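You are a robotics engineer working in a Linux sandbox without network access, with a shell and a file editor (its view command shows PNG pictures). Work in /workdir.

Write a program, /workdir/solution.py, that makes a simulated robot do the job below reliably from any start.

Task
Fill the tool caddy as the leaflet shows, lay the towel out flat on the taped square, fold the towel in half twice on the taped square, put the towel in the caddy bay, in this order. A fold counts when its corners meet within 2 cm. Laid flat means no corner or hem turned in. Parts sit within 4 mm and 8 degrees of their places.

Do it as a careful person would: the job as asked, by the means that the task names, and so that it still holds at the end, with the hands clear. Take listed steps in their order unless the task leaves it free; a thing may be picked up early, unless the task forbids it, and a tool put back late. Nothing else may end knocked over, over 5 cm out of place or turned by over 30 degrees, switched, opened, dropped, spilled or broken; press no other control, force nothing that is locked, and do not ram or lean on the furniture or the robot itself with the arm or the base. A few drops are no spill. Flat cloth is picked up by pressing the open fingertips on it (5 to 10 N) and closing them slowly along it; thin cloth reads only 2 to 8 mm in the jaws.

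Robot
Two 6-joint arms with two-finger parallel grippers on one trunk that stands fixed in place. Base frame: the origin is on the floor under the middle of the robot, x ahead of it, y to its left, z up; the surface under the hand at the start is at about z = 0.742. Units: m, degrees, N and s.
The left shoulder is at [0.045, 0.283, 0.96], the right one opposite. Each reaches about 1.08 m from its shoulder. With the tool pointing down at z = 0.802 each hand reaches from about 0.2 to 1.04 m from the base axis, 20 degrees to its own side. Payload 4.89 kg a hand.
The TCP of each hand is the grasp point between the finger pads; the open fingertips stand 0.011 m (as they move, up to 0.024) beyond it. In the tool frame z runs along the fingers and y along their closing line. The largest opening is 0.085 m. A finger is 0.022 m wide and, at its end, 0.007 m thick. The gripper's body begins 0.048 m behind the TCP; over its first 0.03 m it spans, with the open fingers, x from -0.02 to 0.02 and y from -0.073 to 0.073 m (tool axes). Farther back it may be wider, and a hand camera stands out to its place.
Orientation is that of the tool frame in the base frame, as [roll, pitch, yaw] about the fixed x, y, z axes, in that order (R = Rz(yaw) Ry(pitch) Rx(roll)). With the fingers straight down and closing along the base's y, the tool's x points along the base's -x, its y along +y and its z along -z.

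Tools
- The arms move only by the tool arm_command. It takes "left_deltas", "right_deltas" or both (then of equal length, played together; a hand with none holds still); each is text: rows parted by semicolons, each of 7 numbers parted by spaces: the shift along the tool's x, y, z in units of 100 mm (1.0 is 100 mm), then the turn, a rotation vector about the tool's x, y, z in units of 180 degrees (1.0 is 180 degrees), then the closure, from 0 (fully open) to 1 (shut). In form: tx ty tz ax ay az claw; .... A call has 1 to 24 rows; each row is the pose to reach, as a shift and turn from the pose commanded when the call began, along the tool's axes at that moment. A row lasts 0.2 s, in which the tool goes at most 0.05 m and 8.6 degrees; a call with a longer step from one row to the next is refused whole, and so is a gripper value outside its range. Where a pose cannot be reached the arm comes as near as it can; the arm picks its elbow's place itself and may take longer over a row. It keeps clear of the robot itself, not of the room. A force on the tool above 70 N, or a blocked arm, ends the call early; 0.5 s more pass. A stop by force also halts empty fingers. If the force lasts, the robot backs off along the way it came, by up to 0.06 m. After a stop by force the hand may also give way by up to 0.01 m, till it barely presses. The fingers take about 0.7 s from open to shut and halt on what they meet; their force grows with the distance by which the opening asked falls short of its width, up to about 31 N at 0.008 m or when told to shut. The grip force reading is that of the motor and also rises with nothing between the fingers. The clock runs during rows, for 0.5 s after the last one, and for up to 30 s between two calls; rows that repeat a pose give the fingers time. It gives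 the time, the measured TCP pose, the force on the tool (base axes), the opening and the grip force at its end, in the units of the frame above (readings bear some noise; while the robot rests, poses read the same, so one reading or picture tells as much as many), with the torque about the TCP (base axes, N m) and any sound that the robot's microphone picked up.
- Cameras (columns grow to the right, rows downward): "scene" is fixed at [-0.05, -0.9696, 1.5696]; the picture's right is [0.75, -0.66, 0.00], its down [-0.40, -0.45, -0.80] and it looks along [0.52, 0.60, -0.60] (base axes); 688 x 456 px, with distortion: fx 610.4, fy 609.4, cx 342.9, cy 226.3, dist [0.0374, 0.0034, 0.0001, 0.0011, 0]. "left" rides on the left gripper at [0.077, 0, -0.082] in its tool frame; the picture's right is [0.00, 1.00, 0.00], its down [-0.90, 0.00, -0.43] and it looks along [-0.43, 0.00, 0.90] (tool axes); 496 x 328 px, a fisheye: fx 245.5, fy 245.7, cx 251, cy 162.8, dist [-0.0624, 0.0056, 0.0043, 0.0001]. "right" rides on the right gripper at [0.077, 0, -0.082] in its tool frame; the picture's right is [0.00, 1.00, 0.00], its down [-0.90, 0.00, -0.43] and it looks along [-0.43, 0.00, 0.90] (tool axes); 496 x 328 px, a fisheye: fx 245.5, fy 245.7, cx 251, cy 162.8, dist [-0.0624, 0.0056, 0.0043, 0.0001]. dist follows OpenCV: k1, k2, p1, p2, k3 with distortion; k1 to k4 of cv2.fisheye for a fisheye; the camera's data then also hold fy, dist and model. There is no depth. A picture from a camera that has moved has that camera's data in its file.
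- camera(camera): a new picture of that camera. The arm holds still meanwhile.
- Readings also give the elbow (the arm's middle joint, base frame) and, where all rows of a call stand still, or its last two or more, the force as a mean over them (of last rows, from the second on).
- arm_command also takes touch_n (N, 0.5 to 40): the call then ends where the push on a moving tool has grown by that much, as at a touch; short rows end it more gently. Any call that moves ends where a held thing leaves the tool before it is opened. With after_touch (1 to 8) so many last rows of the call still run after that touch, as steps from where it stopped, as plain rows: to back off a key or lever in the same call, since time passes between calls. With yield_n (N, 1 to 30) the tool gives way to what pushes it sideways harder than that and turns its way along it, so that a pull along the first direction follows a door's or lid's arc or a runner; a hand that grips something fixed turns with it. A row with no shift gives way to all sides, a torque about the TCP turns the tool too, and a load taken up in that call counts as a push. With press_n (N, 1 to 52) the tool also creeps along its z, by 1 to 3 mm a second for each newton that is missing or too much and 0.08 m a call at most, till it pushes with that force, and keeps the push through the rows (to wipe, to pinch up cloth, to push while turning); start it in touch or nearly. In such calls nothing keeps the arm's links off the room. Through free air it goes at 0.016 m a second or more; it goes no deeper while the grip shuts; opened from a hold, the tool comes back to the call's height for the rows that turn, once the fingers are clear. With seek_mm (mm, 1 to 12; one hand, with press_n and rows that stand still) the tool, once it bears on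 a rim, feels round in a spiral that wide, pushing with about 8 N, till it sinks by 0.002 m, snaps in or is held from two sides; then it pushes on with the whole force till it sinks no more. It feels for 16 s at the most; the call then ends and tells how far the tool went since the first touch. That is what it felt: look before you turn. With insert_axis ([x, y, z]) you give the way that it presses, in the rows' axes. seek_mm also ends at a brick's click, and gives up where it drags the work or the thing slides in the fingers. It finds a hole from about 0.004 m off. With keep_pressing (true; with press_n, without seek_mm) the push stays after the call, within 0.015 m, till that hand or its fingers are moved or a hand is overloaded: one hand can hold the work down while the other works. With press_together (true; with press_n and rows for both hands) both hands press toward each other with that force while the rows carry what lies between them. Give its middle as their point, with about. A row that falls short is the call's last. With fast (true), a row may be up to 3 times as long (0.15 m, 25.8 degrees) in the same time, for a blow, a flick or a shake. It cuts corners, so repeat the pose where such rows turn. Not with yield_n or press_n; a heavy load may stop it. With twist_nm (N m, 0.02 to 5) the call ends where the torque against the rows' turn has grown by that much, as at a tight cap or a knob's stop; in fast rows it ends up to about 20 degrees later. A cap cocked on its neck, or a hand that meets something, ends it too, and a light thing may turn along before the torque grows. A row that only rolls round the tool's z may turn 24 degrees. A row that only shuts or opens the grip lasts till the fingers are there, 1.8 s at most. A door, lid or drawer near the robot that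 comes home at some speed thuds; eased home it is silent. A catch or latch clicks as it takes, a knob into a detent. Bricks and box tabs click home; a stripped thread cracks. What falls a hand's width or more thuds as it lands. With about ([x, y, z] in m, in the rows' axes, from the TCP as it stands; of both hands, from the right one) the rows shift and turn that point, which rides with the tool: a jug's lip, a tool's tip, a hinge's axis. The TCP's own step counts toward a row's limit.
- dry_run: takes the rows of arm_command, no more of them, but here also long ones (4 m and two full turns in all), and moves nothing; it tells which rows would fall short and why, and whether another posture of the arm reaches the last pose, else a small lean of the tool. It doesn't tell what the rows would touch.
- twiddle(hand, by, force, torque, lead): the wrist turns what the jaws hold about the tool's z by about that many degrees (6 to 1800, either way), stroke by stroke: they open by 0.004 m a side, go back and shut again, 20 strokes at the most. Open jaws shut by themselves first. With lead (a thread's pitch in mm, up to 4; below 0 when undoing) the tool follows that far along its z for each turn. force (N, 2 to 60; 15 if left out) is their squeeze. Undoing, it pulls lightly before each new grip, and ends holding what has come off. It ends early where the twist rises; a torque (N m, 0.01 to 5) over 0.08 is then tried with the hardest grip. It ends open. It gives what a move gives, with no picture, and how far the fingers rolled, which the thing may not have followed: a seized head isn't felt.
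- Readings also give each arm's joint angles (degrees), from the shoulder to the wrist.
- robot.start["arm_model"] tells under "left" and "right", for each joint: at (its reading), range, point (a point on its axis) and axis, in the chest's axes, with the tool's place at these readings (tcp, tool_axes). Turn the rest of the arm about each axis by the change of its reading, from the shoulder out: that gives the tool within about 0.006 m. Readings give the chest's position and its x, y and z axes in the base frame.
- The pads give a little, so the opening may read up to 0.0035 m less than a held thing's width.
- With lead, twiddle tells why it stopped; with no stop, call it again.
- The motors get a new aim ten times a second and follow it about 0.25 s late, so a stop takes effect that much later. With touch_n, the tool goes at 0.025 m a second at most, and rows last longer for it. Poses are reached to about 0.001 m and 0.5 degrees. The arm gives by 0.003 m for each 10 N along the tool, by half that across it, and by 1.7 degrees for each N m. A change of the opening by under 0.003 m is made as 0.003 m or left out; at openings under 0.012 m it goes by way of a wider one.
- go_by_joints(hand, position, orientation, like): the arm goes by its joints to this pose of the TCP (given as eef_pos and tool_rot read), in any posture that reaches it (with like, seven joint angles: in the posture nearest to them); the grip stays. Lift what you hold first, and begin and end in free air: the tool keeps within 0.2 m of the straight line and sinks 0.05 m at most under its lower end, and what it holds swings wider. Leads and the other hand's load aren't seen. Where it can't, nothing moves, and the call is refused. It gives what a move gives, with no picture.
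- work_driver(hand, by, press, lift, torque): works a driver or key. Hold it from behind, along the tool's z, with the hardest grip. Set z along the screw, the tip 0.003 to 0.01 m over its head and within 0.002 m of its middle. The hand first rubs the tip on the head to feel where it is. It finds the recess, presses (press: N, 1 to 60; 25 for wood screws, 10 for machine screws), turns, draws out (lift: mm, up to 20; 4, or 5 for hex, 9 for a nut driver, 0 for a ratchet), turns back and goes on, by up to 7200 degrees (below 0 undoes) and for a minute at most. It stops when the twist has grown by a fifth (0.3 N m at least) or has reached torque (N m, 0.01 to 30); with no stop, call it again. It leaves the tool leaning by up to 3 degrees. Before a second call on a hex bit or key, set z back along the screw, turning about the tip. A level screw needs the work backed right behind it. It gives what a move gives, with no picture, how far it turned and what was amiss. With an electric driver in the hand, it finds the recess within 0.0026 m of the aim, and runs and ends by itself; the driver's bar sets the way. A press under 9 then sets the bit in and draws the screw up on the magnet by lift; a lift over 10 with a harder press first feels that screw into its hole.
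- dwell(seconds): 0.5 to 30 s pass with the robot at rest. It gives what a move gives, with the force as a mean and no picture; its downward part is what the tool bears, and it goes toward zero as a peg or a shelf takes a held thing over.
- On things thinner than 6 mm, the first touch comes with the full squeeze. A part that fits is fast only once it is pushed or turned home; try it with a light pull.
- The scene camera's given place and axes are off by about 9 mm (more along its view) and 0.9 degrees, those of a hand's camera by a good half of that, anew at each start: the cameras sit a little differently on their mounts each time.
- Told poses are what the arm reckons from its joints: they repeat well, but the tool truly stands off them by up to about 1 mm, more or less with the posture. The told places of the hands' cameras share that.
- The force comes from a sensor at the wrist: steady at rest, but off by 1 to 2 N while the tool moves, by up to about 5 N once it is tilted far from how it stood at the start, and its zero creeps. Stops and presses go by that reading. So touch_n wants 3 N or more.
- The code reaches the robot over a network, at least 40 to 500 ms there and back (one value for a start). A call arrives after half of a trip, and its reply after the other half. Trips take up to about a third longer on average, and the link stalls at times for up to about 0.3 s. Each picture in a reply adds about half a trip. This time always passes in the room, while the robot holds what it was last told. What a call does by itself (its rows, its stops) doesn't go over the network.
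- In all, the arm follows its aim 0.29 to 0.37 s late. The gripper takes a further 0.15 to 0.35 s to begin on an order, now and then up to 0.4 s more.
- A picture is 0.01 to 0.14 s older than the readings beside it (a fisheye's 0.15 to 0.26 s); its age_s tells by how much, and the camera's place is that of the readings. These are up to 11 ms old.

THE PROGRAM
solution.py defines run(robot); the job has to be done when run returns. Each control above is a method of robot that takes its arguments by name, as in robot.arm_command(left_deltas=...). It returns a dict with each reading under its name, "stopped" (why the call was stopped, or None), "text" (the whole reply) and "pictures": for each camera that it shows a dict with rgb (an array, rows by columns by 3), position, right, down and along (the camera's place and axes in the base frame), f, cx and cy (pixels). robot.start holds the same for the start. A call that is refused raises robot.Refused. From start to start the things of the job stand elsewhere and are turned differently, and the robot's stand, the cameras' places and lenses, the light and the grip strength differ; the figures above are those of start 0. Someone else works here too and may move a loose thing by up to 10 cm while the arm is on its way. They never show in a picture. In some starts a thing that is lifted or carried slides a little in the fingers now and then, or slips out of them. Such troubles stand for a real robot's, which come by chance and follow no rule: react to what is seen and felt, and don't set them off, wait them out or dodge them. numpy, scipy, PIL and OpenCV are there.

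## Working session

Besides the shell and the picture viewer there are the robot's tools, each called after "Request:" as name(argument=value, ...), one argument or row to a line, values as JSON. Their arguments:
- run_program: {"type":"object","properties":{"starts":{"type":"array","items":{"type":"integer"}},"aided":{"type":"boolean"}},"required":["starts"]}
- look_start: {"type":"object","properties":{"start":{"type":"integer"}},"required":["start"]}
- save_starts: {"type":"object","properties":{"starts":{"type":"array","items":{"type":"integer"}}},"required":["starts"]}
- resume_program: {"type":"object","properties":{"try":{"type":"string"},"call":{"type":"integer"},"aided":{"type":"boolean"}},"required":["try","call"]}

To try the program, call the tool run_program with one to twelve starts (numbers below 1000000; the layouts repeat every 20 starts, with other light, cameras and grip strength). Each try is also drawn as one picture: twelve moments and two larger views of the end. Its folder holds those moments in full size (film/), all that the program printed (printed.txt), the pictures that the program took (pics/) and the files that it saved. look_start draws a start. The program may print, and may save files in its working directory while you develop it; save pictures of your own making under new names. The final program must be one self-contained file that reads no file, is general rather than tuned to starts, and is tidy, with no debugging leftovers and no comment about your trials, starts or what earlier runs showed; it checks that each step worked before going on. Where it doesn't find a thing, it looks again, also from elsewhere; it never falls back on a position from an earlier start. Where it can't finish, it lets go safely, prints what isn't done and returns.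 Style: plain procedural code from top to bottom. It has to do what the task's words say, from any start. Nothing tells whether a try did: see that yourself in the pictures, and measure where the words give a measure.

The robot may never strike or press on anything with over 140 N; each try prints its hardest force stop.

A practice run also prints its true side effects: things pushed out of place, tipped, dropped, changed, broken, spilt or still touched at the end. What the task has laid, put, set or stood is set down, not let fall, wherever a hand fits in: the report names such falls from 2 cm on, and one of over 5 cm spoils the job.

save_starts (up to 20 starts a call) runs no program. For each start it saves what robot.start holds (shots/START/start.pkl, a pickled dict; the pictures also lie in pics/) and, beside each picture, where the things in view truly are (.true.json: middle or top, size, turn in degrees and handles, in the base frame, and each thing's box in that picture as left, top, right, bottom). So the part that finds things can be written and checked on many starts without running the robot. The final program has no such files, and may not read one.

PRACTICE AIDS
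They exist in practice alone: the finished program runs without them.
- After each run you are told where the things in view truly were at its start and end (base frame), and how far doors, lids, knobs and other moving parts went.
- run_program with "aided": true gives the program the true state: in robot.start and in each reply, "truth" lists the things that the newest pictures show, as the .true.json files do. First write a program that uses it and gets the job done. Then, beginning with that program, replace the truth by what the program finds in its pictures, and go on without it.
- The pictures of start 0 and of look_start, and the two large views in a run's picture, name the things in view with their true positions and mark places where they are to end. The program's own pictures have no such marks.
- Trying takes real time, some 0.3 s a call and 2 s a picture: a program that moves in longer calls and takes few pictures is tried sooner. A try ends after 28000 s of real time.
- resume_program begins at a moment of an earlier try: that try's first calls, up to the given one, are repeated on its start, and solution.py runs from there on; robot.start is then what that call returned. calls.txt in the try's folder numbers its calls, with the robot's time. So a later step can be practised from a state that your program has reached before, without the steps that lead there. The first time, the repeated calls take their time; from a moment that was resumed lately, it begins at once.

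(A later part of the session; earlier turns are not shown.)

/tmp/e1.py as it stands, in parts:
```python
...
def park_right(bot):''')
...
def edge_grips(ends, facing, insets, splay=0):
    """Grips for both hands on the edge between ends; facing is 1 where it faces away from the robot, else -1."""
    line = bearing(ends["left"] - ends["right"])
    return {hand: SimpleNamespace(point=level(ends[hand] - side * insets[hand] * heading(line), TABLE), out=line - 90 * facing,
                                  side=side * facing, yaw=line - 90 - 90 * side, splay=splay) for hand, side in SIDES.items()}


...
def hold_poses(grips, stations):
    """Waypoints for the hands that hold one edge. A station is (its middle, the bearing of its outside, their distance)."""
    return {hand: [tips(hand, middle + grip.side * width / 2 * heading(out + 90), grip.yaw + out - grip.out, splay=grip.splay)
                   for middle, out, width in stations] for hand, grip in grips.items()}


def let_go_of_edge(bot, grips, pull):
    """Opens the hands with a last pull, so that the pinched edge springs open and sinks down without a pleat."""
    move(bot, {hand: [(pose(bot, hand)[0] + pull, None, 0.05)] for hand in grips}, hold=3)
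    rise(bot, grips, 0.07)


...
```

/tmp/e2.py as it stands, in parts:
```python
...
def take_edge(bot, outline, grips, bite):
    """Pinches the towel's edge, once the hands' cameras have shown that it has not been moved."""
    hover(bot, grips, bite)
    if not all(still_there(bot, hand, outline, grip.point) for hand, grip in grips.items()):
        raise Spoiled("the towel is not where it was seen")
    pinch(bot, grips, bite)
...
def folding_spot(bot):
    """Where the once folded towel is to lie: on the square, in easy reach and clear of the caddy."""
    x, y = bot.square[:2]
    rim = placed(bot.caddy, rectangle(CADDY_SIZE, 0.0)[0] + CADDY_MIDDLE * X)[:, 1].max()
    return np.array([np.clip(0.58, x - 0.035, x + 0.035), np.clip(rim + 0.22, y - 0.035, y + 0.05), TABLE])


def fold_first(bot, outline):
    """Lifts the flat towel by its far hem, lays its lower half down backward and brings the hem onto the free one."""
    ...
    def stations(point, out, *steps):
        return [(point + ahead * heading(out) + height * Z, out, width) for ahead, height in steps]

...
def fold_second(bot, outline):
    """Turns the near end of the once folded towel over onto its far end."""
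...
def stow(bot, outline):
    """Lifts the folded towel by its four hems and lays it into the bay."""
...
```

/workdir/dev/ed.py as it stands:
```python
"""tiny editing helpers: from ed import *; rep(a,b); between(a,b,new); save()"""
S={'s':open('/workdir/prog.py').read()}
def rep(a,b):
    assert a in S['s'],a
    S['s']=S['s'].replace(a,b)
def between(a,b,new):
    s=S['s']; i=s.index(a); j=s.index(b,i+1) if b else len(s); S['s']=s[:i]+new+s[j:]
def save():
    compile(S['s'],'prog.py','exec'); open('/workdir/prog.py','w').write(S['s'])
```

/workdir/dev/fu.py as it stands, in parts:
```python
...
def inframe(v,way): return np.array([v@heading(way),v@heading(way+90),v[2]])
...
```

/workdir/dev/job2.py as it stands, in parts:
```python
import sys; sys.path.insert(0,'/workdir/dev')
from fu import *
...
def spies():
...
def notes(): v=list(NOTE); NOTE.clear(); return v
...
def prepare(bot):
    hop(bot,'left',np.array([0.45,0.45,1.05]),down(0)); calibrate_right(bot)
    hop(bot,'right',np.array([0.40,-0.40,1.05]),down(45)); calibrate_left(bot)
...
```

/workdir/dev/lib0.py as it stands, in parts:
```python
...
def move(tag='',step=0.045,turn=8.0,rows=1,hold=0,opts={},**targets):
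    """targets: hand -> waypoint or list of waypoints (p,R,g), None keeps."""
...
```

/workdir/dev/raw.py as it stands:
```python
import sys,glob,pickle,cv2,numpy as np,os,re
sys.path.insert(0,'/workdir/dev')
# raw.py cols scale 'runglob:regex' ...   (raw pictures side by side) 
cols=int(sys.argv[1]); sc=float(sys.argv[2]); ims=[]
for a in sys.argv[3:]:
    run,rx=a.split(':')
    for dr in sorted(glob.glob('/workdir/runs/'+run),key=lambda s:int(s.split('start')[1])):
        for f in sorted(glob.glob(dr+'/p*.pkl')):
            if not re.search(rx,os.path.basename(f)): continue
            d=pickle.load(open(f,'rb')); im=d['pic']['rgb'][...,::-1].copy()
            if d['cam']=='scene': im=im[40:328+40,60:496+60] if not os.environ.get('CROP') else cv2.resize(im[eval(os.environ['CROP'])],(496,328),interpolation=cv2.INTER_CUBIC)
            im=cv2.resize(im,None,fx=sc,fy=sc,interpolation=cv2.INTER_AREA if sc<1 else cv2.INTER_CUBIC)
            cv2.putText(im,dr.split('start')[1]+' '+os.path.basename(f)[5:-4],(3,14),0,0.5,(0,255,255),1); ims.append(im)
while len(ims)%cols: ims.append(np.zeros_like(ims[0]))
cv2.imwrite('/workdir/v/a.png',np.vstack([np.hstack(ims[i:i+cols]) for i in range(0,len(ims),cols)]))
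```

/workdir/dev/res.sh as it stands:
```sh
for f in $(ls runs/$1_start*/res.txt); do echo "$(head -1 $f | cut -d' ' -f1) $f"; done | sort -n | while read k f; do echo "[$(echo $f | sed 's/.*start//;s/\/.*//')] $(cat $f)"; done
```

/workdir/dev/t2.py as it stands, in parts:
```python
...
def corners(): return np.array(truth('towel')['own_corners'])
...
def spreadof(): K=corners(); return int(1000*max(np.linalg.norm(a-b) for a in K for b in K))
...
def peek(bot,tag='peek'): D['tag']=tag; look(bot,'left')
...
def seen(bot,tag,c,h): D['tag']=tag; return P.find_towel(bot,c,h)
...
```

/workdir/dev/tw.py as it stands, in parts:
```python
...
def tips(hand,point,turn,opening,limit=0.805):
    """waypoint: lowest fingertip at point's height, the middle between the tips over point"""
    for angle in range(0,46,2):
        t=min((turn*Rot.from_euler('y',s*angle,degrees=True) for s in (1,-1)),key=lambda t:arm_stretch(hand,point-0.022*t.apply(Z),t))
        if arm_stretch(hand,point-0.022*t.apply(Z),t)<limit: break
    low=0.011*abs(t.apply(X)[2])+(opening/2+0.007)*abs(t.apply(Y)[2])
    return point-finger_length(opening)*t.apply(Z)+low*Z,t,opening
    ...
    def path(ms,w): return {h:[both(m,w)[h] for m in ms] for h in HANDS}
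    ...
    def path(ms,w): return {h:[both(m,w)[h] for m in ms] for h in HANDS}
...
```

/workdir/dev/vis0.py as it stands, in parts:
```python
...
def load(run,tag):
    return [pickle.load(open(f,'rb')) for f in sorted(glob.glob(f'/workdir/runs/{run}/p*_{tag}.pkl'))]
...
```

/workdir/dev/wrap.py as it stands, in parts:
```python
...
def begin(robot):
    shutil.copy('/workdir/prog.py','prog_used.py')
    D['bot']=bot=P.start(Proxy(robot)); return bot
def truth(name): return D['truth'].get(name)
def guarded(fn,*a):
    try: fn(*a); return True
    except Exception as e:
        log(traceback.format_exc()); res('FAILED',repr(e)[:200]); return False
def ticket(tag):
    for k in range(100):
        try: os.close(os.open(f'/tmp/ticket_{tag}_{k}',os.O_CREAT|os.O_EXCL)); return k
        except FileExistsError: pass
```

```bash
cd /workdir && python3 - <<'EOF'
import sys; sys.path.insert(0,'/workdir/dev')
from ed import *
rep('stations(hem, out, (-0.13, 0.125))','stations(hem, out, (-0.15, 0.12))')
rep('grips = edge_grips({"left": corners[2], "right": corners[1]}, 1, dict.fromkeys(HANDS, INSET))\n    take_edge(bot, outline, grips, BITE)','grips = edge_grips({"left": corners[2], "right": corners[1]}, 1, dict.fromkeys(HANDS, FIRST_INSET))\n    take_edge(bot, outline, grips, FIRST_BITE)')
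rep('FLAP, DROP = 0.040, 0.016','FLAP, DROP = 0.040, 0.016\nFIRST_INSET, FIRST_BITE = 0.036, 0.033')
save()
EOF
cat > dev/job3.py <<'EOF'
from job2 import *
def errs(bot,tag):
    peek(bot,tag); K=corners(); way=bearing(K[1]-K[0])-90
    res('   ',tag,mm(inframe(K[2]-K[1],way)),mm(inframe(K[3]-K[0],way)),'top',int(1000*(truth('towel')['top_z']-TABLE)))
def pat(bot,spots,u,f=4):
    """spots: hand -> (point, yaw, splay)"""
    spot=lambda h,x,z: tips(h,spots[h][0]+x*u+z*Z,spots[h][1],splay=spots[h][2])
    move(bot,{h:[spot(h,-0.003,0.055)] for h in spots},hold=4)
    move(bot,{h:[spot(h,-0.003,0.025),spot(h,0,0.012)] for h in spots},step=0.01,hold=2)
    move(bot,{h:[(pose(bot,h)[0]+0.003*u,)] for h in spots},rows=3,hold=3,press_n=f)
    rise(bot,spots,0.07)
def lander(paths,lat=0.004,pull=0.025,patting=True):
    def land(bot,G,hem,out,stations):
        u=heading(out); c=hem+lat*heading(out+90)
        carry(bot,{h:hold_poses(G,stations(c,out,*paths[h]))[h] for h in G},step=0.015)
        P.let_go_of_edge(bot,G,pull*u)
        if patting:
            errs(bot,'released')
            pat(bot,{h:(hem+SIDES[h]*0.12*heading(out+90)-0.027*u,G[h].yaw+out-G[h].out,0) for h in G},u)
    P.land_first=land
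def first(bot,o):
    fold_first(bot,o); c=folding_spot(bot)
    o=seen(bot,'once',c,0.35); K=corners(); way=bearing(K[1]-K[0])-90; q=fit_sides(o,30); u=heading(way)
    res('  ONCE',mm(inframe(K[2]-K[1],way)),mm(inframe(K[3]-K[0],way)),'len',mm([(K[1]-q[2])@u,(K[0]-q[3])@u]),'top',int(1000*(truth('towel')['top_z']-TABLE)),'slid',mm((K-D['K'])[[1,0]]@u),notes()[0])
    D['way']=way+90; D['K1']=K
    return o if max(np.linalg.norm(K[1]-K[2]),np.linalg.norm(K[0]-K[3]))<0.03 else None
def stack(tag,way,*more):
    K=corners(); xy=int(1000*max(np.linalg.norm((a-b)[:2]) for a in K for b in K))
    res('  %-5s'%tag,*[mm(inframe(K[i]-level(K[1],TABLE),way)) for i in (2,3,0)],'S%d/%d'%(xy,spreadof()),*more,*notes())
def second(bot,o):
    fold_second(bot,o); o=seen(bot,'twice',folding_spot(bot)+0.07*heading(30),0.3)
    stack('TWICE',D['way'],'slid',mm(inframe((D['K']-D['K1'])[1],D['way'])[:2]),mm(inframe((corners()-D['K'])[1],D['way'])[:2]))
    return o if spreadof()<45 else None
def third(bot,o):
    stow(bot,o); park_right(bot); bay=placed(bot.caddy,[BAY_MIDDLE,0,TABLE]); D['tag']='bay'; look_from(bot,'left',bay+0.3*Z,0,-12,OPEN)
    stack('BAY',nearest(bot.caddy[2],0,90),'centre',mm(relative(bot.caddy,np.array(truth('towel')['centre']))[:2]-[BAY_MIDDLE,0]))
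def whole(bot,*steps):
    spies(); prepare(bot); o=lay_flat(bot)
    for step in steps or (first,second,third):
        if o is not None: o=step(bot,o)
EOF
cat > solution.py <<'EOF'
import sys; sys.path.insert(0,'/workdir/dev')
from job3 import *
def patted(bot,o):
    K=corners(); u=heading(D['way']); v=heading(D['way']+90)
    pat(bot,{'left':(level(K[1],TABLE)-0.012*u+0.018*v,D['way']-90,0)},u,8)
    o=seen(bot,'patted',folding_spot(bot)+0.07*heading(30),0.3); stack('PAT',D['way']); return o if spreadof()<35 else None
def job(bot):
    k=ticket('t'); p,q=k%3,k%4
    slack=lambda x:((-0.105,0.087),(-0.078,0.05),(x,0.025))
    if p==0: lander({'left':slack(-0.050),'right':slack(-0.040)})
    if p==1: lander({'left':slack(-0.050),'right':((-0.09,0.10),(-0.064,0.062),(-0.042,0.025))})
    if p==2: lander({'left':slack(-0.044),'right':slack(-0.036)}); P.FIRST_INSET,P.FIRST_BITE=0.045,0.027
    l,r,P.END_BITE=((0.042,0.046,0.031),(0.02,0.068,0.031),(0.02,0.068,0.025),(0.03,0.056,0.021))[q]; P.END_INSETS={'left':l,'right':r}; P.FLAP=P.END_BITE+0.008
    res(k,'p',p,'q',q,l,r,P.END_BITE)
    whole(bot,first,second,patted,third)
def run(robot):
    guarded(job,begin(robot))
EOF
```

```text
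(no output)
```

Request:
run_program(
  starts=[301,303,304,305,308,309,310,311,312,314,316,319],
  aided=true,
)

```text
start 301: the program ran to its end; ended at 220 s after 105 calls; force stops 0; side effects: none; picture: runs/044_start301/film.png
truly, at the start (base frame, m): tool caddy middle [0.624, -0.077, 0.756], turned -93.0 degrees; agate mortar middle [0.478, -0.285, 0.761], turned -90.0 degrees; brass sieve middle [0.551, -0.285, 0.76], turned -90.0 degrees; agate pestle middle [0.609, -0.286, 0.783], turned -90.0 degrees; powder brush middle [0.66, -0.286, 0.797], turned -90.0 degrees; micro spatula middle [0.711, -0.286, 0.802], turned -90.0 degrees; towel middle [0.535, 0.241, 0.759], its own corners [[0.491, 0.153, 0.743], [0.51, 0.293, 0.751], [0.5, 0.406, 0.743], [0.678, 0.207, 0.743]], 36% lying open; taped square top [0.65, 0.31, 0.742], turned -90.0 degrees; caddy bay top [0.588, -0.075, 0.746], turned -93.0 degrees; white drying tray middle [0.591, -0.286, 0.754], turned -90.0 degrees; grinding kit leaflet middle [0.919, -0.188, 0.875], turned -88.0 degrees
truly, at the end (base frame, m): tool caddy middle [0.624, -0.077, 0.756], turned -93.0 degrees; agate mortar middle [0.478, -0.285, 0.761], turned -90.0 degrees; brass sieve middle [0.551, -0.285, 0.76], turned -90.0 degrees; agate pestle middle [0.609, -0.286, 0.783], turned -90.0 degrees; powder brush middle [0.66, -0.286, 0.797], turned -90.0 degrees; micro spatula middle [0.711, -0.286, 0.802], turned -90.0 degrees; towel middle [0.666, 0.3, 0.749], its own corners [[0.566, 0.282, 0.743], [0.771, 0.255, 0.743], [0.775, 0.255, 0.744], [0.777, 0.253, 0.754]], 27% lying open; taped square top [0.65, 0.31, 0.742], turned -90.0 degrees; caddy bay top [0.588, -0.075, 0.746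], turned -93.0 degrees; white drying tray middle [0.591, -0.286, 0.754], turned -90.0 degrees

start 303: the program ran to its end; ended at 191 s after 109 calls; force stops 0; side effects: none; picture: runs/044_start303/film.png
truly, at the start (base frame, m): tool caddy middle [0.522, -0.098, 0.756], turned 178.0 degrees; agate mortar middle [0.377, -0.325, 0.761], turned -90.0 degrees; brass sieve middle [0.45, -0.325, 0.76], turned -90.0 degrees; agate pestle middle [0.508, -0.325, 0.783], turned -90.0 degrees; powder brush middle [0.559, -0.325, 0.797], turned -90.0 degrees; micro spatula middle [0.61, -0.325, 0.802], turned -90.0 degrees; towel middle [0.438, 0.155, 0.758], its own corners [[0.396, 0.101, 0.743], [0.373, 0.196, 0.757], [0.438, 0.306, 0.743], [0.537, 0.076, 0.743]], 32% lying open; taped square top [0.55, 0.26, 0.742], turned -90.0 degrees; caddy bay top [0.524, -0.062, 0.746], turned 178.0 degrees; white drying tray middle [0.49, -0.325, 0.754], turned -90.0 degrees; grinding kit leaflet middle [0.825, -0.132, 0.875], turned -96.0 degrees
truly, at the end (base frame, m): tool caddy middle [0.522, -0.098, 0.756], turned 178.0 degrees; agate mortar middle [0.377, -0.325, 0.761], turned -90.0 degrees; brass sieve middle [0.45, -0.325, 0.76], turned -90.0 degrees; agate pestle middle [0.508, -0.325, 0.783], turned -90.0 degrees; powder brush middle [0.559, -0.325, 0.797], turned -90.0 degrees; micro spatula middle [0.61, -0.325, 0.802], turned -90.0 degrees; towel middle [0.633, 0.299, 0.748], its own corners [[0.545, 0.253, 0.743], [0.74, 0.256, 0.743], [0.738, 0.253, 0.744], [0.745, 0.299, 0.767]], 29% lying open; taped square top [0.55, 0.26, 0.742], turned -90.0 degrees; caddy bay top [0.524, -0.062, 0.746], turned 178.0 degrees; white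 drying tray middle [0.49, -0.325, 0.754], turned -90.0 degrees

start 304: the program ran to its end; ended at 176 s after 105 calls; force stops 0; side effects: none; picture: runs/044_start304/film.png
truly, at the start (base frame, m): tool caddy middle [0.491, -0.206, 0.756], turned -103.0 degrees; agate mortar middle [0.377, -0.425, 0.761], turned -90.0 degrees; brass sieve middle [0.45, -0.425, 0.76], turned -90.0 degrees; agate pestle middle [0.508, -0.425, 0.783], turned -90.0 degrees; powder brush middle [0.559, -0.425, 0.797], turned -90.0 degrees; micro spatula middle [0.61, -0.425, 0.802], turned -90.0 degrees; towel middle [0.442, 0.036, 0.759], its own corners [[0.397, -0.03, 0.743], [0.421, 0.099, 0.753], [0.436, 0.19, 0.743], [0.553, -0.022, 0.743]], 32% lying open; taped square top [0.55, 0.16, 0.742], turned -90.0 degrees; caddy bay top [0.455, -0.198, 0.746], turned -103.0 degrees; grinding kit leaflet middle [0.807, -0.232, 0.875], turned -91.0 degrees; white drying tray middle [0.49, -0.425, 0.754], turned -90.0 degrees
truly, at the end (base frame, m): tool caddy middle [0.491, -0.206, 0.756], turned -103.0 degrees; agate mortar middle [0.377, -0.425, 0.761], turned -90.0 degrees; brass sieve middle [0.45, -0.425, 0.76], turned -90.0 degrees; agate pestle middle [0.508, -0.425, 0.783], turned -90.0 degrees; powder brush middle [0.559, -0.425, 0.797], turned -90.0 degrees; micro spatula middle [0.61, -0.425, 0.802], turned -90.0 degrees; towel middle [0.642, 0.19, 0.748], its own corners [[0.57, 0.167, 0.759], [0.745, 0.15, 0.743], [0.747, 0.15, 0.745], [0.758, 0.168, 0.758]], 26% lying open; taped square top [0.55, 0.16, 0.742], turned -90.0 degrees; caddy bay top [0.455, -0.198, 0.746], turned -103.0 degrees; white drying tray middle [0.49, -0.425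, 0.754], turned -90.0 degrees

start 305: the program ran to its end; ended at 233 s after 130 calls; force stops 0; side effects: none; picture: runs/044_start305/film.png
truly, at the start (base frame, m): tool caddy middle [0.594, -0.176, 0.756], turned -94.0 degrees; agate mortar middle [0.485, -0.382, 0.761], turned -92.0 degrees; brass sieve middle [0.558, -0.384, 0.76], turned -92.0 degrees; agate pestle middle [0.616, -0.386, 0.783], turned -92.0 degrees; powder brush middle [0.667, -0.387, 0.797], turned -92.0 degrees; micro spatula middle [0.718, -0.389, 0.802], turned -92.0 degrees; towel middle [0.582, 0.112, 0.759], its own corners [[0.569, 0.025, 0.743], [0.506, 0.139, 0.769], [0.523, 0.265, 0.743], [0.676, 0.093, 0.743]], 33% lying open; taped square top [0.65, 0.21, 0.742], turned -90.0 degrees; caddy bay top [0.557, -0.173, 0.746], turned -94.0 degrees; white drying tray middle [0.598, -0.385, 0.754], turned -92.0 degrees; grinding kit leaflet middle [0.917, -0.289, 0.875], turned -76.0 degrees
truly, at the end (base frame, m): tool caddy middle [0.594, -0.176, 0.756], turned -94.0 degrees; agate mortar middle [0.485, -0.382, 0.761], turned -92.0 degrees; brass sieve middle [0.558, -0.384, 0.76], turned -92.0 degrees; agate pestle middle [0.616, -0.386, 0.783], turned -92.0 degrees; powder brush middle [0.667, -0.387, 0.797], turned -92.0 degrees; micro spatula middle [0.718, -0.389, 0.802], turned -92.0 degrees; towel middle [0.66, 0.199, 0.747], its own corners [[0.725, 0.152, 0.767], [0.772, 0.164, 0.743], [0.764, 0.162, 0.745], [0.754, 0.168, 0.756]], 28% lying open; taped square top [0.65, 0.21, 0.742], turned -90.0 degrees; caddy bay top [0.557, -0.173, 0.746], turned -94.0 degrees; white drying tray middle [0.598, -0.385, 0.754], turned -92.0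 degrees

start 308: the program ran to its end; ended at 164 s after 83 calls; force stops 0; side effects: none; picture: runs/044_start308/film.png
truly, at the start (base frame, m): tool caddy middle [0.516, -0.174, 0.756], turned -87.0 degrees; agate mortar middle [0.438, -0.381, 0.761], turned -89.0 degrees; brass sieve middle [0.511, -0.379, 0.76], turned -89.0 degrees; agate pestle middle [0.569, -0.378, 0.783], turned -89.0 degrees; powder brush middle [0.62, -0.377, 0.797], turned -89.0 degrees; micro spatula middle [0.671, -0.376, 0.802], turned -89.0 degrees; towel middle [0.495, 0.176, 0.76], its own corners [[0.464, 0.114, 0.743], [0.463, 0.233, 0.757], [0.476, 0.326, 0.743], [0.606, 0.122, 0.744]], 31% lying open; taped square top [0.6, 0.21, 0.742], turned -90.0 degrees; caddy bay top [0.479, -0.176, 0.746], turned -87.0 degrees; grinding kit leaflet middle [0.862, -0.204, 0.875], turned -97.0 degrees; white drying tray middle [0.551, -0.379, 0.754], turned -89.0 degrees
truly, at the end (base frame, m): tool caddy middle [0.516, -0.174, 0.756], turned -87.0 degrees; agate mortar middle [0.438, -0.381, 0.761], turned -89.0 degrees; brass sieve middle [0.511, -0.379, 0.76], turned -89.0 degrees; agate pestle middle [0.569, -0.378, 0.783], turned -89.0 degrees; powder brush middle [0.62, -0.377, 0.797], turned -89.0 degrees; micro spatula middle [0.671, -0.376, 0.802], turned -89.0 degrees; towel middle [0.578, 0.16, 0.744], its own corners [[0.492, 0.01, 0.743], [0.746, 0.155, 0.744], [0.727, 0.182, 0.745], [0.496, 0.016, 0.745]], 51% lying open; taped square top [0.6, 0.21, 0.742], turned -90.0 degrees; caddy bay top [0.479, -0.176, 0.746], turned -87.0 degrees; white drying tray middle [0.551, -0.379, 0.754], turned -89.0 degrees

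start 309: the program ran to its end; ended at 180 s after 106 calls; force stops 0; side effects: none; picture: runs/044_start309/film.png
truly, at the start (base frame, m): tool caddy middle [0.519, -0.186, 0.756], turned -90.0 degrees; agate mortar middle [0.377, -0.375, 0.761], turned -90.0 degrees; brass sieve middle [0.45, -0.375, 0.76], turned -90.0 degrees; agate pestle middle [0.508, -0.375, 0.783], turned -90.0 degrees; powder brush middle [0.559, -0.375, 0.797], turned -90.0 degrees; micro spatula middle [0.61, -0.375, 0.802], turned -90.0 degrees; towel middle [0.508, 0.109, 0.759], its own corners [[0.457, 0.018, 0.743], [0.424, 0.132, 0.746], [0.51, 0.276, 0.743], [0.615, 0.039, 0.743]], 35% lying open; taped square top [0.55, 0.21, 0.742], turned -90.0 degrees; caddy bay top [0.482, -0.186, 0.746], turned -90.0 degrees; white drying tray middle [0.49, -0.375, 0.754], turned -90.0 degrees; grinding kit leaflet middle [0.831, -0.22, 0.875], turned -77.0 degrees
truly, at the end (base frame, m): tool caddy middle [0.519, -0.186, 0.756], turned -90.0 degrees; agate mortar middle [0.377, -0.375, 0.761], turned -90.0 degrees; brass sieve middle [0.45, -0.375, 0.76], turned -90.0 degrees; agate pestle middle [0.508, -0.375, 0.783], turned -90.0 degrees; powder brush middle [0.559, -0.375, 0.797], turned -90.0 degrees; micro spatula middle [0.61, -0.375, 0.802], turned -90.0 degrees; towel middle [0.64, 0.198, 0.75], its own corners [[0.531, 0.186, 0.743], [0.742, 0.159, 0.743], [0.739, 0.138, 0.743], [0.76, 0.196, 0.751]], 28% lying open; taped square top [0.55, 0.21, 0.742], turned -90.0 degrees; caddy bay top [0.482, -0.186, 0.746], turned -90.0 degrees; white drying tray middle [0.49, -0.375, 0.754], turned -90.0 degrees

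start 310: the program ran to its end; ended at 263 s after 130 calls; force stops 0; side effects: none; picture: runs/044_start310/film.png
truly, at the start (base frame, m): tool caddy middle [0.629, -0.278, 0.756], turned -94.0 degrees; agate mortar middle [0.527, -0.475, 0.761], turned -90.0 degrees; brass sieve middle [0.6, -0.475, 0.76], turned -90.0 degrees; agate pestle middle [0.658, -0.475, 0.783], turned -90.0 degrees; powder brush middle [0.709, -0.475, 0.797], turned -90.0 degrees; micro spatula middle [0.76, -0.475, 0.802], turned -90.0 degrees; towel middle [0.677, 0.071, 0.758], its own corners [[0.62, 0.022, 0.743], [0.6, 0.107, 0.754], [0.714, 0.229, 0.743], [0.776, -0.017, 0.743]], 36% lying open; taped square top [0.7, 0.11, 0.742], turned -90.0 degrees; caddy bay top [0.593, -0.275, 0.746], turned -94.0 degrees; white drying tray middle [0.64, -0.475, 0.754], turned -90.0 degrees
truly, at the end (base frame, m): tool caddy middle [0.629, -0.278, 0.756], turned -94.0 degrees; agate mortar middle [0.527, -0.475, 0.761], turned -90.0 degrees; brass sieve middle [0.6, -0.475, 0.76], turned -90.0 degrees; agate pestle middle [0.658, -0.475, 0.783], turned -90.0 degrees; powder brush middle [0.709, -0.475, 0.797], turned -90.0 degrees; micro spatula middle [0.76, -0.475, 0.802], turned -90.0 degrees; towel middle [0.585, -0.292, 0.758], its own corners [[0.656, -0.356, 0.772], [0.661, -0.345, 0.747], [0.668, -0.329, 0.747], [0.662, -0.347, 0.778]], 21% lying open; taped square top [0.7, 0.11, 0.742], turned -90.0 degrees; caddy bay top [0.593, -0.275, 0.746], turned -94.0 degrees; white drying tray middle [0.64, -0.475, 0.754], turned -90.0 degrees; grinding kit leaflet middle [0.972, -0.338, 0.875], turned -87.0 degrees

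start 311: the program ran to its end; ended at 228 s after 131 calls; force stops 0; side effects: none; picture: runs/044_start311/film.png
truly, at the start (base frame, m): tool caddy middle [0.515, -0.129, 0.756], turned -91.0 degrees; agate mortar middle [0.427, -0.325, 0.761], turned -90.0 degrees; brass sieve middle [0.5, -0.325, 0.76], turned -90.0 degrees; agate pestle middle [0.558, -0.325, 0.783], turned -90.0 degrees; powder brush middle [0.609, -0.325, 0.797], turned -90.0 degrees; micro spatula middle [0.66, -0.325, 0.802], turned -90.0 degrees; towel middle [0.481, 0.194, 0.756], its own corners [[0.422, 0.122, 0.743], [0.408, 0.22, 0.743], [0.466, 0.35, 0.743], [0.635, 0.174, 0.744]], 37% lying open; taped square top [0.6, 0.26, 0.742], turned -90.0 degrees; caddy bay top [0.479, -0.128, 0.746], turned -91.0 degrees; white drying tray middle [0.54, -0.325, 0.754], turned -90.0 degrees; grinding kit leaflet middle [0.865, -0.227, 0.875], turned -89.0 degrees
truly, at the end (base frame, m): tool caddy middle [0.515, -0.129, 0.756], turned -91.0 degrees; agate mortar middle [0.427, -0.325, 0.761], turned -90.0 degrees; brass sieve middle [0.5, -0.325, 0.76], turned -90.0 degrees; agate pestle middle [0.558, -0.325, 0.783], turned -90.0 degrees; powder brush middle [0.609, -0.325, 0.797], turned -90.0 degrees; micro spatula middle [0.66, -0.325, 0.802], turned -90.0 degrees; towel middle [0.476, -0.124, 0.756], its own corners [[0.541, -0.208, 0.749], [0.542, -0.198, 0.747], [0.55, -0.191, 0.747], [0.56, -0.194, 0.751]], 25% lying open; taped square top [0.6, 0.26, 0.742], turned -90.0 degrees; caddy bay top [0.479, -0.128, 0.746], turned -91.0 degrees; white drying tray middle [0.54, -0.325, 0.754], turned -90.0 degrees; grinding kit leaflet middle [0.865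, -0.227, 0.875], turned -89.0 degrees

start 312: the program ran to its end; ended at 226 s after 129 calls; force stops 0; side effects: none; picture: runs/044_start312/film.png
truly, at the start (base frame, m): tool caddy middle [0.461, -0.128, 0.756], turned -94.0 degrees; agate mortar middle [0.338, -0.327, 0.761], turned -89.0 degrees; brass sieve middle [0.411, -0.326, 0.76], turned -89.0 degrees; agate pestle middle [0.469, -0.325, 0.783], turned -89.0 degrees; powder brush middle [0.52, -0.324, 0.797], turned -89.0 degrees; micro spatula middle [0.571, -0.323, 0.802], turned -89.0 degrees; towel middle [0.404, 0.161, 0.759], its own corners [[0.346, 0.117, 0.743], [0.35, 0.208, 0.75], [0.454, 0.306, 0.744], [0.504, 0.074, 0.743]], 33% lying open; taped square top [0.5, 0.26, 0.742], turned -90.0 degrees; caddy bay top [0.424, -0.126, 0.746], turned -94.0 degrees; grinding kit leaflet middle [0.765, -0.224, 0.875], turned -93.0 degrees; white drying tray middle [0.451, -0.325, 0.754], turned -89.0 degrees
truly, at the end (base frame, m): tool caddy middle [0.461, -0.128, 0.756], turned -94.0 degrees; agate mortar middle [0.338, -0.327, 0.761], turned -89.0 degrees; brass sieve middle [0.411, -0.326, 0.76], turned -89.0 degrees; agate pestle middle [0.469, -0.325, 0.783], turned -89.0 degrees; powder brush middle [0.52, -0.324, 0.797], turned -89.0 degrees; micro spatula middle [0.571, -0.323, 0.802], turned -89.0 degrees; towel middle [0.401, -0.124, 0.76], its own corners [[0.487, -0.205, 0.751], [0.476, -0.147, 0.747], [0.472, -0.203, 0.747], [0.487, -0.2, 0.747]], 23% lying open; taped square top [0.5, 0.26, 0.742], turned -90.0 degrees; caddy bay top [0.424, -0.126, 0.746], turned -94.0 degrees; white drying tray middle [0.451, -0.325, 0.754], turned -89.0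 degrees; grinding kit leaflet middle [0.765, -0.224, 0.875], turned -93.0 degrees

start 314: the program ran to its end; ended at 269 s after 149 calls; force stops 0; side effects: none; picture: runs/044_start314/film.png
truly, at the start (base frame, m): tool caddy middle [0.587, -0.17, 0.756], turned -87.0 degrees; agate mortar middle [0.475, -0.381, 0.761], turned -86.0 degrees; brass sieve middle [0.548, -0.375, 0.76], turned -86.0 degrees; agate pestle middle [0.606, -0.371, 0.783], turned -86.0 degrees; powder brush middle [0.657, -0.367, 0.797], turned -86.0 degrees; micro spatula middle [0.707, -0.363, 0.802], turned -86.0 degrees; towel middle [0.594, 0.152, 0.758], its own corners [[0.543, 0.095, 0.743], [0.514, 0.178, 0.744], [0.6, 0.307, 0.743], [0.693, 0.071, 0.743]], 32% lying open; taped square top [0.65, 0.21, 0.742], turned -90.0 degrees; caddy bay top [0.55, -0.172, 0.746], turned -87.0 degrees; white drying tray middle [0.588, -0.372, 0.754], turned -86.0 degrees; grinding kit leaflet middle [0.915, -0.261, 0.875], turned -79.0 degrees
truly, at the end (base frame, m): tool caddy middle [0.587, -0.17, 0.756], turned -87.0 degrees; agate mortar middle [0.475, -0.381, 0.761], turned -86.0 degrees; brass sieve middle [0.548, -0.375, 0.76], turned -86.0 degrees; agate pestle middle [0.606, -0.371, 0.783], turned -86.0 degrees; powder brush middle [0.657, -0.367, 0.797], turned -86.0 degrees; micro spatula middle [0.707, -0.363, 0.802], turned -86.0 degrees; towel middle [0.535, -0.177, 0.756], its own corners [[0.598, -0.233, 0.767], [0.615, -0.249, 0.747], [0.613, -0.25, 0.748], [0.624, -0.235, 0.762]], 24% lying open; taped square top [0.65, 0.21, 0.742], turned -90.0 degrees; caddy bay top [0.55, -0.172, 0.746], turned -87.0 degrees; white drying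 tray middle [0.588, -0.372, 0.754], turned -86.0 degrees; grinding kit leaflet middle [0.915, -0.261, 0.875], turned -79.0 degrees

start 316: the program ran to its end; ended at 188 s after 107 calls; force stops 0; side effects: none; picture: runs/044_start316/film.png
truly, at the start (base frame, m): tool caddy middle [0.556, -0.236, 0.756], turned -92.0 degrees; agate mortar middle [0.427, -0.425, 0.761], turned -90.0 degrees; brass sieve middle [0.5, -0.425, 0.76], turned -90.0 degrees; agate pestle middle [0.558, -0.425, 0.783], turned -90.0 degrees; powder brush middle [0.609, -0.425, 0.797], turned -90.0 degrees; micro spatula middle [0.66, -0.425, 0.802], turned -90.0 degrees; towel middle [0.538, 0.106, 0.761], its own corners [[0.503, 0.057, 0.743], [0.474, 0.144, 0.763], [0.528, 0.254, 0.743], [0.649, 0.052, 0.743]], 31% lying open; taped square top [0.6, 0.16, 0.742], turned -90.0 degrees; caddy bay top [0.52, -0.235, 0.746], turned -92.0 degrees; white drying tray middle [0.54, -0.425, 0.754], turned -90.0 degrees; grinding kit leaflet middle [0.88, -0.246, 0.875], turned -75.0 degrees
truly, at the end (base frame, m): tool caddy middle [0.556, -0.236, 0.756], turned -92.0 degrees; agate mortar middle [0.427, -0.425, 0.761], turned -90.0 degrees; brass sieve middle [0.5, -0.425, 0.76], turned -90.0 degrees; agate pestle middle [0.558, -0.425, 0.783], turned -90.0 degrees; powder brush middle [0.609, -0.425, 0.797], turned -90.0 degrees; micro spatula middle [0.66, -0.425, 0.802], turned -90.0 degrees; towel middle [0.641, 0.157, 0.75], its own corners [[0.525, 0.147, 0.743], [0.745, 0.11, 0.743], [0.745, 0.108, 0.746], [0.75, 0.128, 0.766]], 27% lying open; taped square top [0.6, 0.16, 0.742], turned -90.0 degrees; caddy bay top [0.52, -0.235, 0.746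], turned -92.0 degrees; white drying tray middle [0.54, -0.425, 0.754], turned -90.0 degrees

start 319: the program ran to its end; ended at 239 s after 132 calls; force stops 0; side effects: none; picture: runs/044_start319/film.png
truly, at the start (base frame, m): tool caddy middle [0.563, -0.135, 0.756], turned -90.0 degrees; agate mortar middle [0.477, -0.325, 0.761], turned -90.0 degrees; brass sieve middle [0.55, -0.325, 0.76], turned -90.0 degrees; agate pestle middle [0.608, -0.325, 0.783], turned -90.0 degrees; powder brush middle [0.659, -0.325, 0.797], turned -90.0 degrees; micro spatula middle [0.71, -0.325, 0.802], turned -90.0 degrees; towel middle [0.624, 0.205, 0.759], its own corners [[0.56, 0.149, 0.743], [0.554, 0.249, 0.76], [0.66, 0.366, 0.743], [0.717, 0.119, 0.743]], 35% lying open; taped square top [0.65, 0.26, 0.742], turned -90.0 degrees; caddy bay top [0.527, -0.135, 0.746], turned -90.0 degrees; white drying tray middle [0.59, -0.325, 0.754], turned -90.0 degrees; grinding kit leaflet middle [0.923, -0.193, 0.875], turned -70.0 degrees
truly, at the end (base frame, m): tool caddy middle [0.563, -0.135, 0.756], turned -90.0 degrees; agate mortar middle [0.477, -0.325, 0.761], turned -90.0 degrees; brass sieve middle [0.55, -0.325, 0.76], turned -90.0 degrees; agate pestle middle [0.608, -0.325, 0.783], turned -90.0 degrees; powder brush middle [0.659, -0.325, 0.797], turned -90.0 degrees; micro spatula middle [0.71, -0.325, 0.802], turned -90.0 degrees; towel middle [0.513, -0.142, 0.753], its own corners [[0.597, -0.197, 0.755], [0.599, -0.197, 0.747], [0.603, -0.204, 0.747], [0.606, -0.198, 0.753]], 26% lying open; taped square top [0.65, 0.26, 0.742], turned -90.0 degrees; caddy bay top [0.527, -0.135, 0.746], turned -90.0 degrees; white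 drying tray middle [0.59, -0.325, 0.754], turned -90.0 degrees; grinding kit leaflet middle [0.923, -0.193, 0.875], turned -70.0 degrees
```

```bash
cd /workdir && bash dev/res.sh 044 | grep -v "^lay" | cut -c1-120; cd dev; python3 o10.py 044 twice 4
```

```text
[310] 0 p 0 q 0 0.042 0.046 0.031
    released [-8,4,2] [-14,4,4] top 14
  ONCE [-3,3,1] [-9,3,2] len [180,176] top 12 slid [1,6] g[27,33]
  TWICE [3,1,2] [0,15,19] [-7,15,22] S17/26 slid [0,1] [1,1] g[24,48] [1,-2] lean0
  PAT   [4,2,2] [8,16,10] [-2,15,14] S18/20
FAILED Unfinished('an arm was stopped on its way')
[319] 1 p 1 q 1 0.02 0.068 0.031
    released [-6,-2,2] [-6,5,2] top 20
  ONCE [-4,0,2] [-1,6,2] len [163,182] top 19 slid [-1,3] g[32,25]
  TWICE [0,-1,2] [4,1,13] [-18,1,35] S22/38 slid [-2,2] [1,0] g[40,45] - lean1
  PAT   [1,-2,3] [4,0,9] [-9,-1,18] S13/19
  BAY   [4,-7,5] [7,-1,11] [-2,0,13] S9/12 centre [-13,-7] g[55]
[301] 2 p 2 q 2 0.02 0.068 0.025
    released [-6,4,1] [-5,6,3] top 14
  ONCE [1,4,1] [3,7,1] len [177,178] top 13 slid [7,2] g[23,23]
  TWICE [4,-2,2] [4,-5,12] [-166,123,1] S212/213 slid [-1,3] [0,0] g[20,43] - lean11
[303] 3 p 0 q 3 0.03 0.056 0.021
    released [-5,0,2] [-17,0,3] top 14
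  ONCE [-2,0,2] [-10,-1,2] len [180,180] top 14 slid [0,3] g[25,47]
  TWICE [-3,-1,2] [27,34,25] [-167,100,1] S205/206 slid [-12,-6] [1,0] g[61,22] - lean8
[305] 4 p 1 q 0 0.042 0.046 0.031
    released [-7,-17,2] [-9,10,3] top 16
  ONCE [-3,-9,2] [-4,11,2] len [182,177] top 15 slid [0,2] g[88,24]
  TWICE [-8,2,3] [-14,12,14] [-47,13,25] S48/54 slid [0,1] [0,0] g[53,24] - lean0
[308] 5 p 2 q 1 0.02 0.068 0.031
    released [-52,-13,1] [-9,6,4] top 23
  ONCE [-33,-3,1] [-3,6,2] len [180,177] top 17 slid [1,4] g[23,29]
[314] 6 p 0 q 2 0.02 0.068 0.025
    released [-5,-2,2] [-13,4,1] top 13
  ONCE [-2,-2,2] [-6,4,2] len [181,179] top 11 slid [3,5] g[32,41]
  TWICE [0,1,3] [15,14,14] [-7,23,15] S24/27 slid [-5,-1] [3,-1] g[48,44] [1,0] lean0
  PAT   [0,1,3] [16,14,13] [-4,21,8] S21/24
  BAY   [-2,-1,6] [10,14,20] [-16,17,25] S26/30 centre [-15,-5] g[68]
[316] 7 p 1 q 3 0.03 0.056 0.021
    released [3,-2,1] [-6,2,2] top 16
  ONCE [3,-2,2] [-3,2,2] len [168,182] top 16 slid [0,1] g[29,25]
  TWICE [-1,-2,4] [14,13,24] [-168,147,1] S225/226 slid [0,2] [0,-4] g[32,15] - lean0
[312] 8 p 2 q 0 0.042 0.046 0.031
    released [-3,7,6] [-11,6,3] top 15
  ONCE [-1,7,3] [-4,6,2] len [180,180] top 11 slid [1,4] g[23,28]
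  TWICE [7,1,1] [16,8,17] [4,5,23] S17/23 slid [-3,3] [1,-1] g[48,48] - lean0
  PAT   [6,1,2] [17,6,12] [9,3,14] S17/20
  BAY   [0,-56,5] [15,-52,5] [15,-57,9] S59/59 centre [-23,-1] g[37]
[311] 9 p 0 q 1 0.02 0.068 0.031
    released [-8,3,1] [-14,4,3] top 14
  ONCE [-4,3,1] [-8,5,2] len [179,180] top 13 slid [-1,9] g[25,28]
  TWICE [3,4,2] [14,7,8] [-4,-7,7] S22/22 slid [-3,2] [2,0] g[25,25] - lean0
  PAT   [4,4,2] [14,5,7] [-4,-8,7] S22/22
  BAY   [8,7,5] [18,4,9] [-1,-10,7] S23/23 centre [-2,3] g[56]
[309] 10 p 1 q 2 0.02 0.068 0.025
    released [0,0,2] [-10,0,4] top 15
  ONCE [7,-1,0] [-3,1,2] len [173,179] top 15 slid [0,1] g[33,24]
  TWICE [-13,-16,1] [34,22,9] [-167,132,1] S229/229 slid [-5,2] [0,0] g[21,21] - lean0
[304] 11 p 2 q 3 0.03 0.056 0.021
    released [-10,4,5] [-8,5,3] top 15
  ONCE [-2,4,1] [-4,5,2] len [181,178] top 11 slid [0,9] g[29,29]
  TWICE [2,-1,3] [21,8,16] [-139,108,17] S188/188 slid [-5,1] [1,0] g[59,35] - lean0
```

View /workdir/v/a.png

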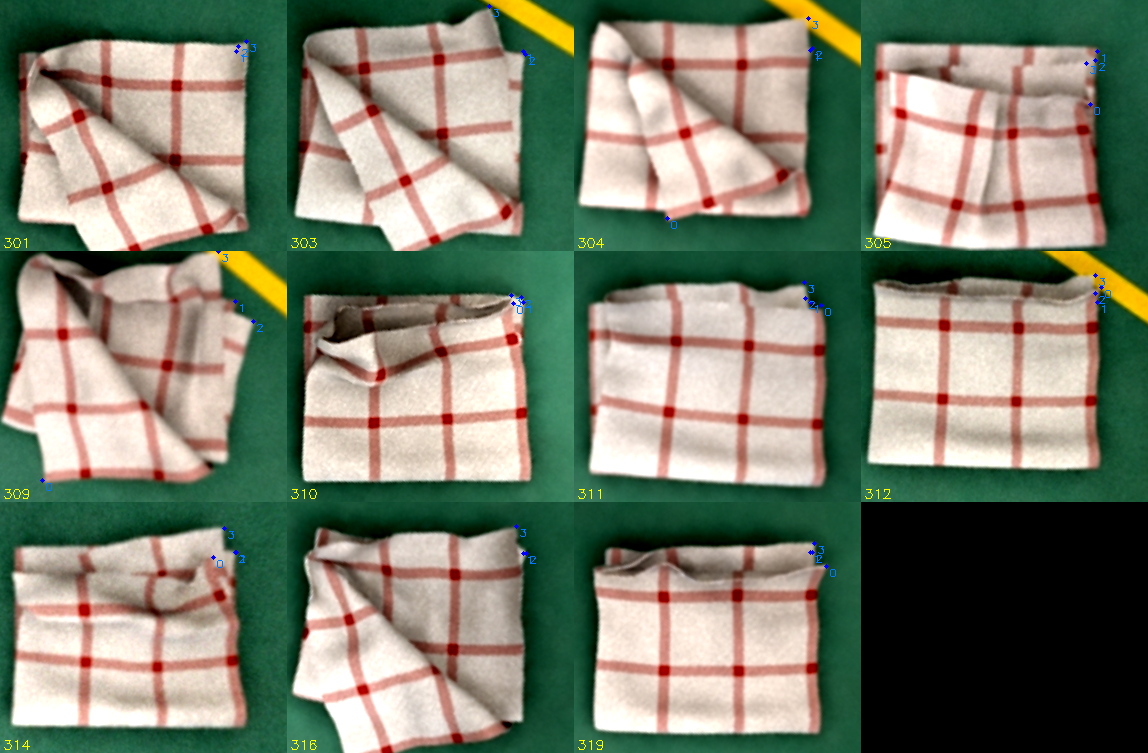

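```bash
cd /workdir
for s in 312 319; do grep "press_evenly\| pinch" runs/044_start$s/log.txt | tail -9 | cut -c1-140; echo; done; tail -22 runs/044_start310/log.txt | grep -v "^ *File\|^    " | cut -c1-330 | tail -7; for s in 311 305 312; do grep -B9 "g\[" runs/044_start$s/log.txt >/dev/null; grep "press_evenly" runs/044_start$s/log.txt | grep "| r" | tail -4 | sed 's/.*| r/r/' | cut -c1-110; echo; done
```

```text
 93  153.9  483 press_evenly       l [0.3894,0.1858,0.7661] F[0.5,0.0,6.9] T[-0.05,0.15,-0.07] R[178.0,14.0,122.9] gap 0.0471 g0 | r [0.4439
 94  157.4  504 pinch              l [0.4043,0.1956,0.7692] F[0.4,-0.1,10.4] T[0.21,0.07,0.02] R[177.4,14.1,122.8] gap 0.0048 g33 | r [0.459
115  198.0  631 pinch              l [0.6676,0.2675,0.7618] F[0.2,0.3,1.7] gap 0.0704 g0  
116  199.4  636 press_evenly       l [0.6677,0.2675,0.7608] F[-0.1,0.8,6.3] T[-0.22,0.23,-0.03] R[-179.8,0.1,126.1] gap 0.0708 g1 {'press_n'
117  200.7  642 press_evenly       l [0.6679,0.2676,0.7603] F[-0.5,0.9,6.4] T[-0.24,0.22,-0.03] R[-179.3,0.1,126.0] gap 0.0708 g2 {'press_n'
118  202.1  648 press_evenly       l [0.6684,0.2677,0.7599] F[-0.1,0.3,5.9] T[-0.15,0.26,-0.03] R[-178.5,0.1,126.0] gap 0.0708 g2 {'press_n'
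119  203.5  654 press_evenly       l [0.6684,0.2676,0.7594] F[-0.4,1.9,7.6] T[0.04,-0.07,0.0] R[-177.3,0.1,126.0] gap 0.0708 g2 {'press_n': 
120  204.8  661 press_evenly       l [0.6683,0.2675,0.7594] F[-0.3,1.9,7.2] T[-0.08,0.04,0.0] R[-177.5,0.1,126.0] gap 0.0708 g2 {'press_n': 
121  207.6  677 pinch              l [0.6443,0.2499,0.7687] F[1.4,1.5,7.0] T[-0.04,0.18,-0.03] R[-177.8,0.2,126.0] gap 0.0037 g33 {'press_n'

 96  164.9  529 press_evenly       l [0.4398,0.205,0.7664] F[-0.8,0.7,7.6] T[0.05,-0.13,0.05] R[178.5,13.9,121.7] gap 0.0473 g1 | r [0.4945,
 97  166.3  536 press_evenly       l [0.4398,0.205,0.7664] F[-1.3,0.7,7.5] T[0.03,-0.08,0.03] R[178.5,13.9,121.7] gap 0.0473 g1 | r [0.4945,
 98  169.1  553 pinch              l [0.4544,0.2151,0.7694] F[-0.9,-0.8,12.0] T[0.05,-0.01,0.03] R[178.5,14.3,121.7] gap 0.0035 g45 | r [0.5
119  211.7  684 pinch              l [0.7303,0.2553,0.762] F[-0.3,0.2,1.0] gap 0.0705 g1  
120  213.1  690 press_evenly       l [0.7303,0.2554,0.761] F[-0.9,0.4,6.5] T[-0.13,0.21,-0.02] R[-179.7,-0.1,121.6] gap 0.0707 g2 {'press_n'
121  214.5  695 press_evenly       l [0.7303,0.2554,0.7607] F[-0.7,0.4,6.6] T[-0.12,0.23,-0.01] R[-179.3,-0.1,121.5] gap 0.0707 g2 {'press_n
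122  215.9  701 press_evenly       l [0.7308,0.2554,0.7602] F[-0.4,0.5,6.0] T[-0.15,0.21,0.0] R[-178.5,0.3,121.4] gap 0.0707 g2 {'press_n': 
123  217.3  707 press_evenly       l [0.7307,0.2552,0.76] F[0.8,1.2,6.1] T[0.07,-0.02,0.01] R[-177.6,0.0,121.3] gap 0.0707 g2 {'press_n': 7}
124  220.1  723 pinch              l [0.7055,0.24,0.7695] F[0.4,1.3,5.2] T[-0.04,-0.01,0.03] R[-177.6,0.1,121.7] gap 0.0055 g28 {'press_n': 

prog.Unfinished: an arm was stopped on its way

## FAILED Unfinished('an arm was stopped on its way')
r [0.4696,0.1145,0.7657] F[1.0,-1.1,6.6] T[-0.1,-0.08,0.04] R[-178.7,13.8,-57.5] gap 0.0476 g1 {'press_n': 7} 
r [0.4696,0.1141,0.766] F[0.6,-0.2,6.0] T[-0.16,0.2,0.09] R[-177.9,14.1,-57.7] gap 0.0476 g1 {'press_n': 7} 
r [0.4696,0.1141,0.7659] F[0.8,0.0,5.8] T[-0.14,0.2,0.07] R[-178.0,14.1,-57.7] gap 0.0476 g0 {'press_n': 7} 
r [0.4696,0.1142,0.7658] F[0.0,0.2,7.5] T[-0.12,0.02,0.02] R[-178.4,13.8,-57.4] gap 0.0476 g2 {'press_n': 7} 

r [0.5074,0.0547,0.7662] F[1.4,-1.4,7.4] T[-0.22,0.15,0.1] R[-177.6,13.6,-59.3] gap 0.0475 g1 {'press_n': 7} 
r [0.5073,0.0547,0.7662] F[1.4,-1.2,7.3] T[-0.23,0.13,0.08] R[-177.6,13.6,-59.3] gap 0.0475 g1 {'press_n': 7} 
r [0.5078,0.0549,0.766] F[-1.3,0.6,7.1] T[-0.17,-0.1,0.0] R[-178.2,13.9,-59.4] gap 0.0475 g1 {'press_n': 7} 
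r [0.5077,0.055,0.766] F[-0.3,-1.2,7.5] T[-0.21,-0.11,0.04] R[-178.2,13.7,-59.4] gap 0.0475 g1 {'press_n': 7} 

r [0.444,0.1017,0.766] F[0.1,-0.1,6.7] T[0.04,-0.11,-0.02] R[-178.6,13.8,-57.2] gap 0.0481 g1 {'press_n': 7} 
r [0.4439,0.1016,0.7663] F[0.6,-2.7,8.3] T[-0.24,0.15,0.09] R[-177.5,13.8,-57.4] gap 0.0481 g2 {'press_n': 7} 
r [0.4439,0.1017,0.7662] F[0.9,-2.6,7.1] T[-0.19,0.11,0.06] R[-177.8,14.0,-57.3] gap 0.0476 g1 {'press_n': 7} 
r [0.4439,0.1018,0.7662] F[1.1,-1.4,7.0] T[-0.13,-0.04,0.02] R[-178.2,13.8,-57.3] gap 0.0476 g0 {'press_n': 7}
```

```bash
cd /workdir && grep -B4 -A14 "Traceback" runs/044_start310/log.txt | grep -v "^    " | cut -c1-420 | sed 's/File "[^"]*", //' | tr '\n' '~' | sed 's/~  line/ </g' | tr '~' '\n'; python3 dev/raw.py 4 0.7 '044_start31[0129]:right_sight' | true; python3 - <<'EOF'
import glob,pickle,cv2,numpy as np
ims=[]
for s in (310,311,312,319,301,304,309,316):
    f=sorted(glob.glob('/workdir/runs/044_start%d/p*right_sight*'%s))[-1]; im=pickle.load(open(f,'rb'))['pic']['rgb'][...,::-1].copy()
    im=cv2.resize(im,None,fx=.75,fy=.75,interpolation=cv2.INTER_AREA); cv2.putText(im,str(s),(3,14),0,.5,(0,255,255),1); ims.append(im)
cv2.imwrite('/workdir/v/a.png',np.vstack([np.hstack(ims[:4]),np.hstack(ims[4:])]))
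EOF
```

```text
127  255.8  822 carry              l [0.6009,-0.3044,0.7951] F[-0.8,-0.1,0.0] gap 0.0051 g5  
128  258.2  832 let_go_of_edge     l [0.6214,-0.3066,0.7951] F[0.0,-0.6,-0.3] gap 0.0501 g0  
129  259.6  834 let_go_of_edge     l [0.621,-0.3066,0.8358] F[0.6,0.2,-0.6] gap 0.0501 g0  
130  262.7  837 third              l [0.6503,-0.2963,0.9424] F[-0.1,-0.2,-0.6] gap 0.0765 g0  ['left hand out of reach, approached as far as the arm can: row 11 (row 11: joint 3 at its end (1 is at the shoulder); short by 0.005 m and 4.0 degrees)']
Traceback (most recent call last): < 57, in guarded < 15, in job < 40, in whole < 35, in third < 268, in look_from
```

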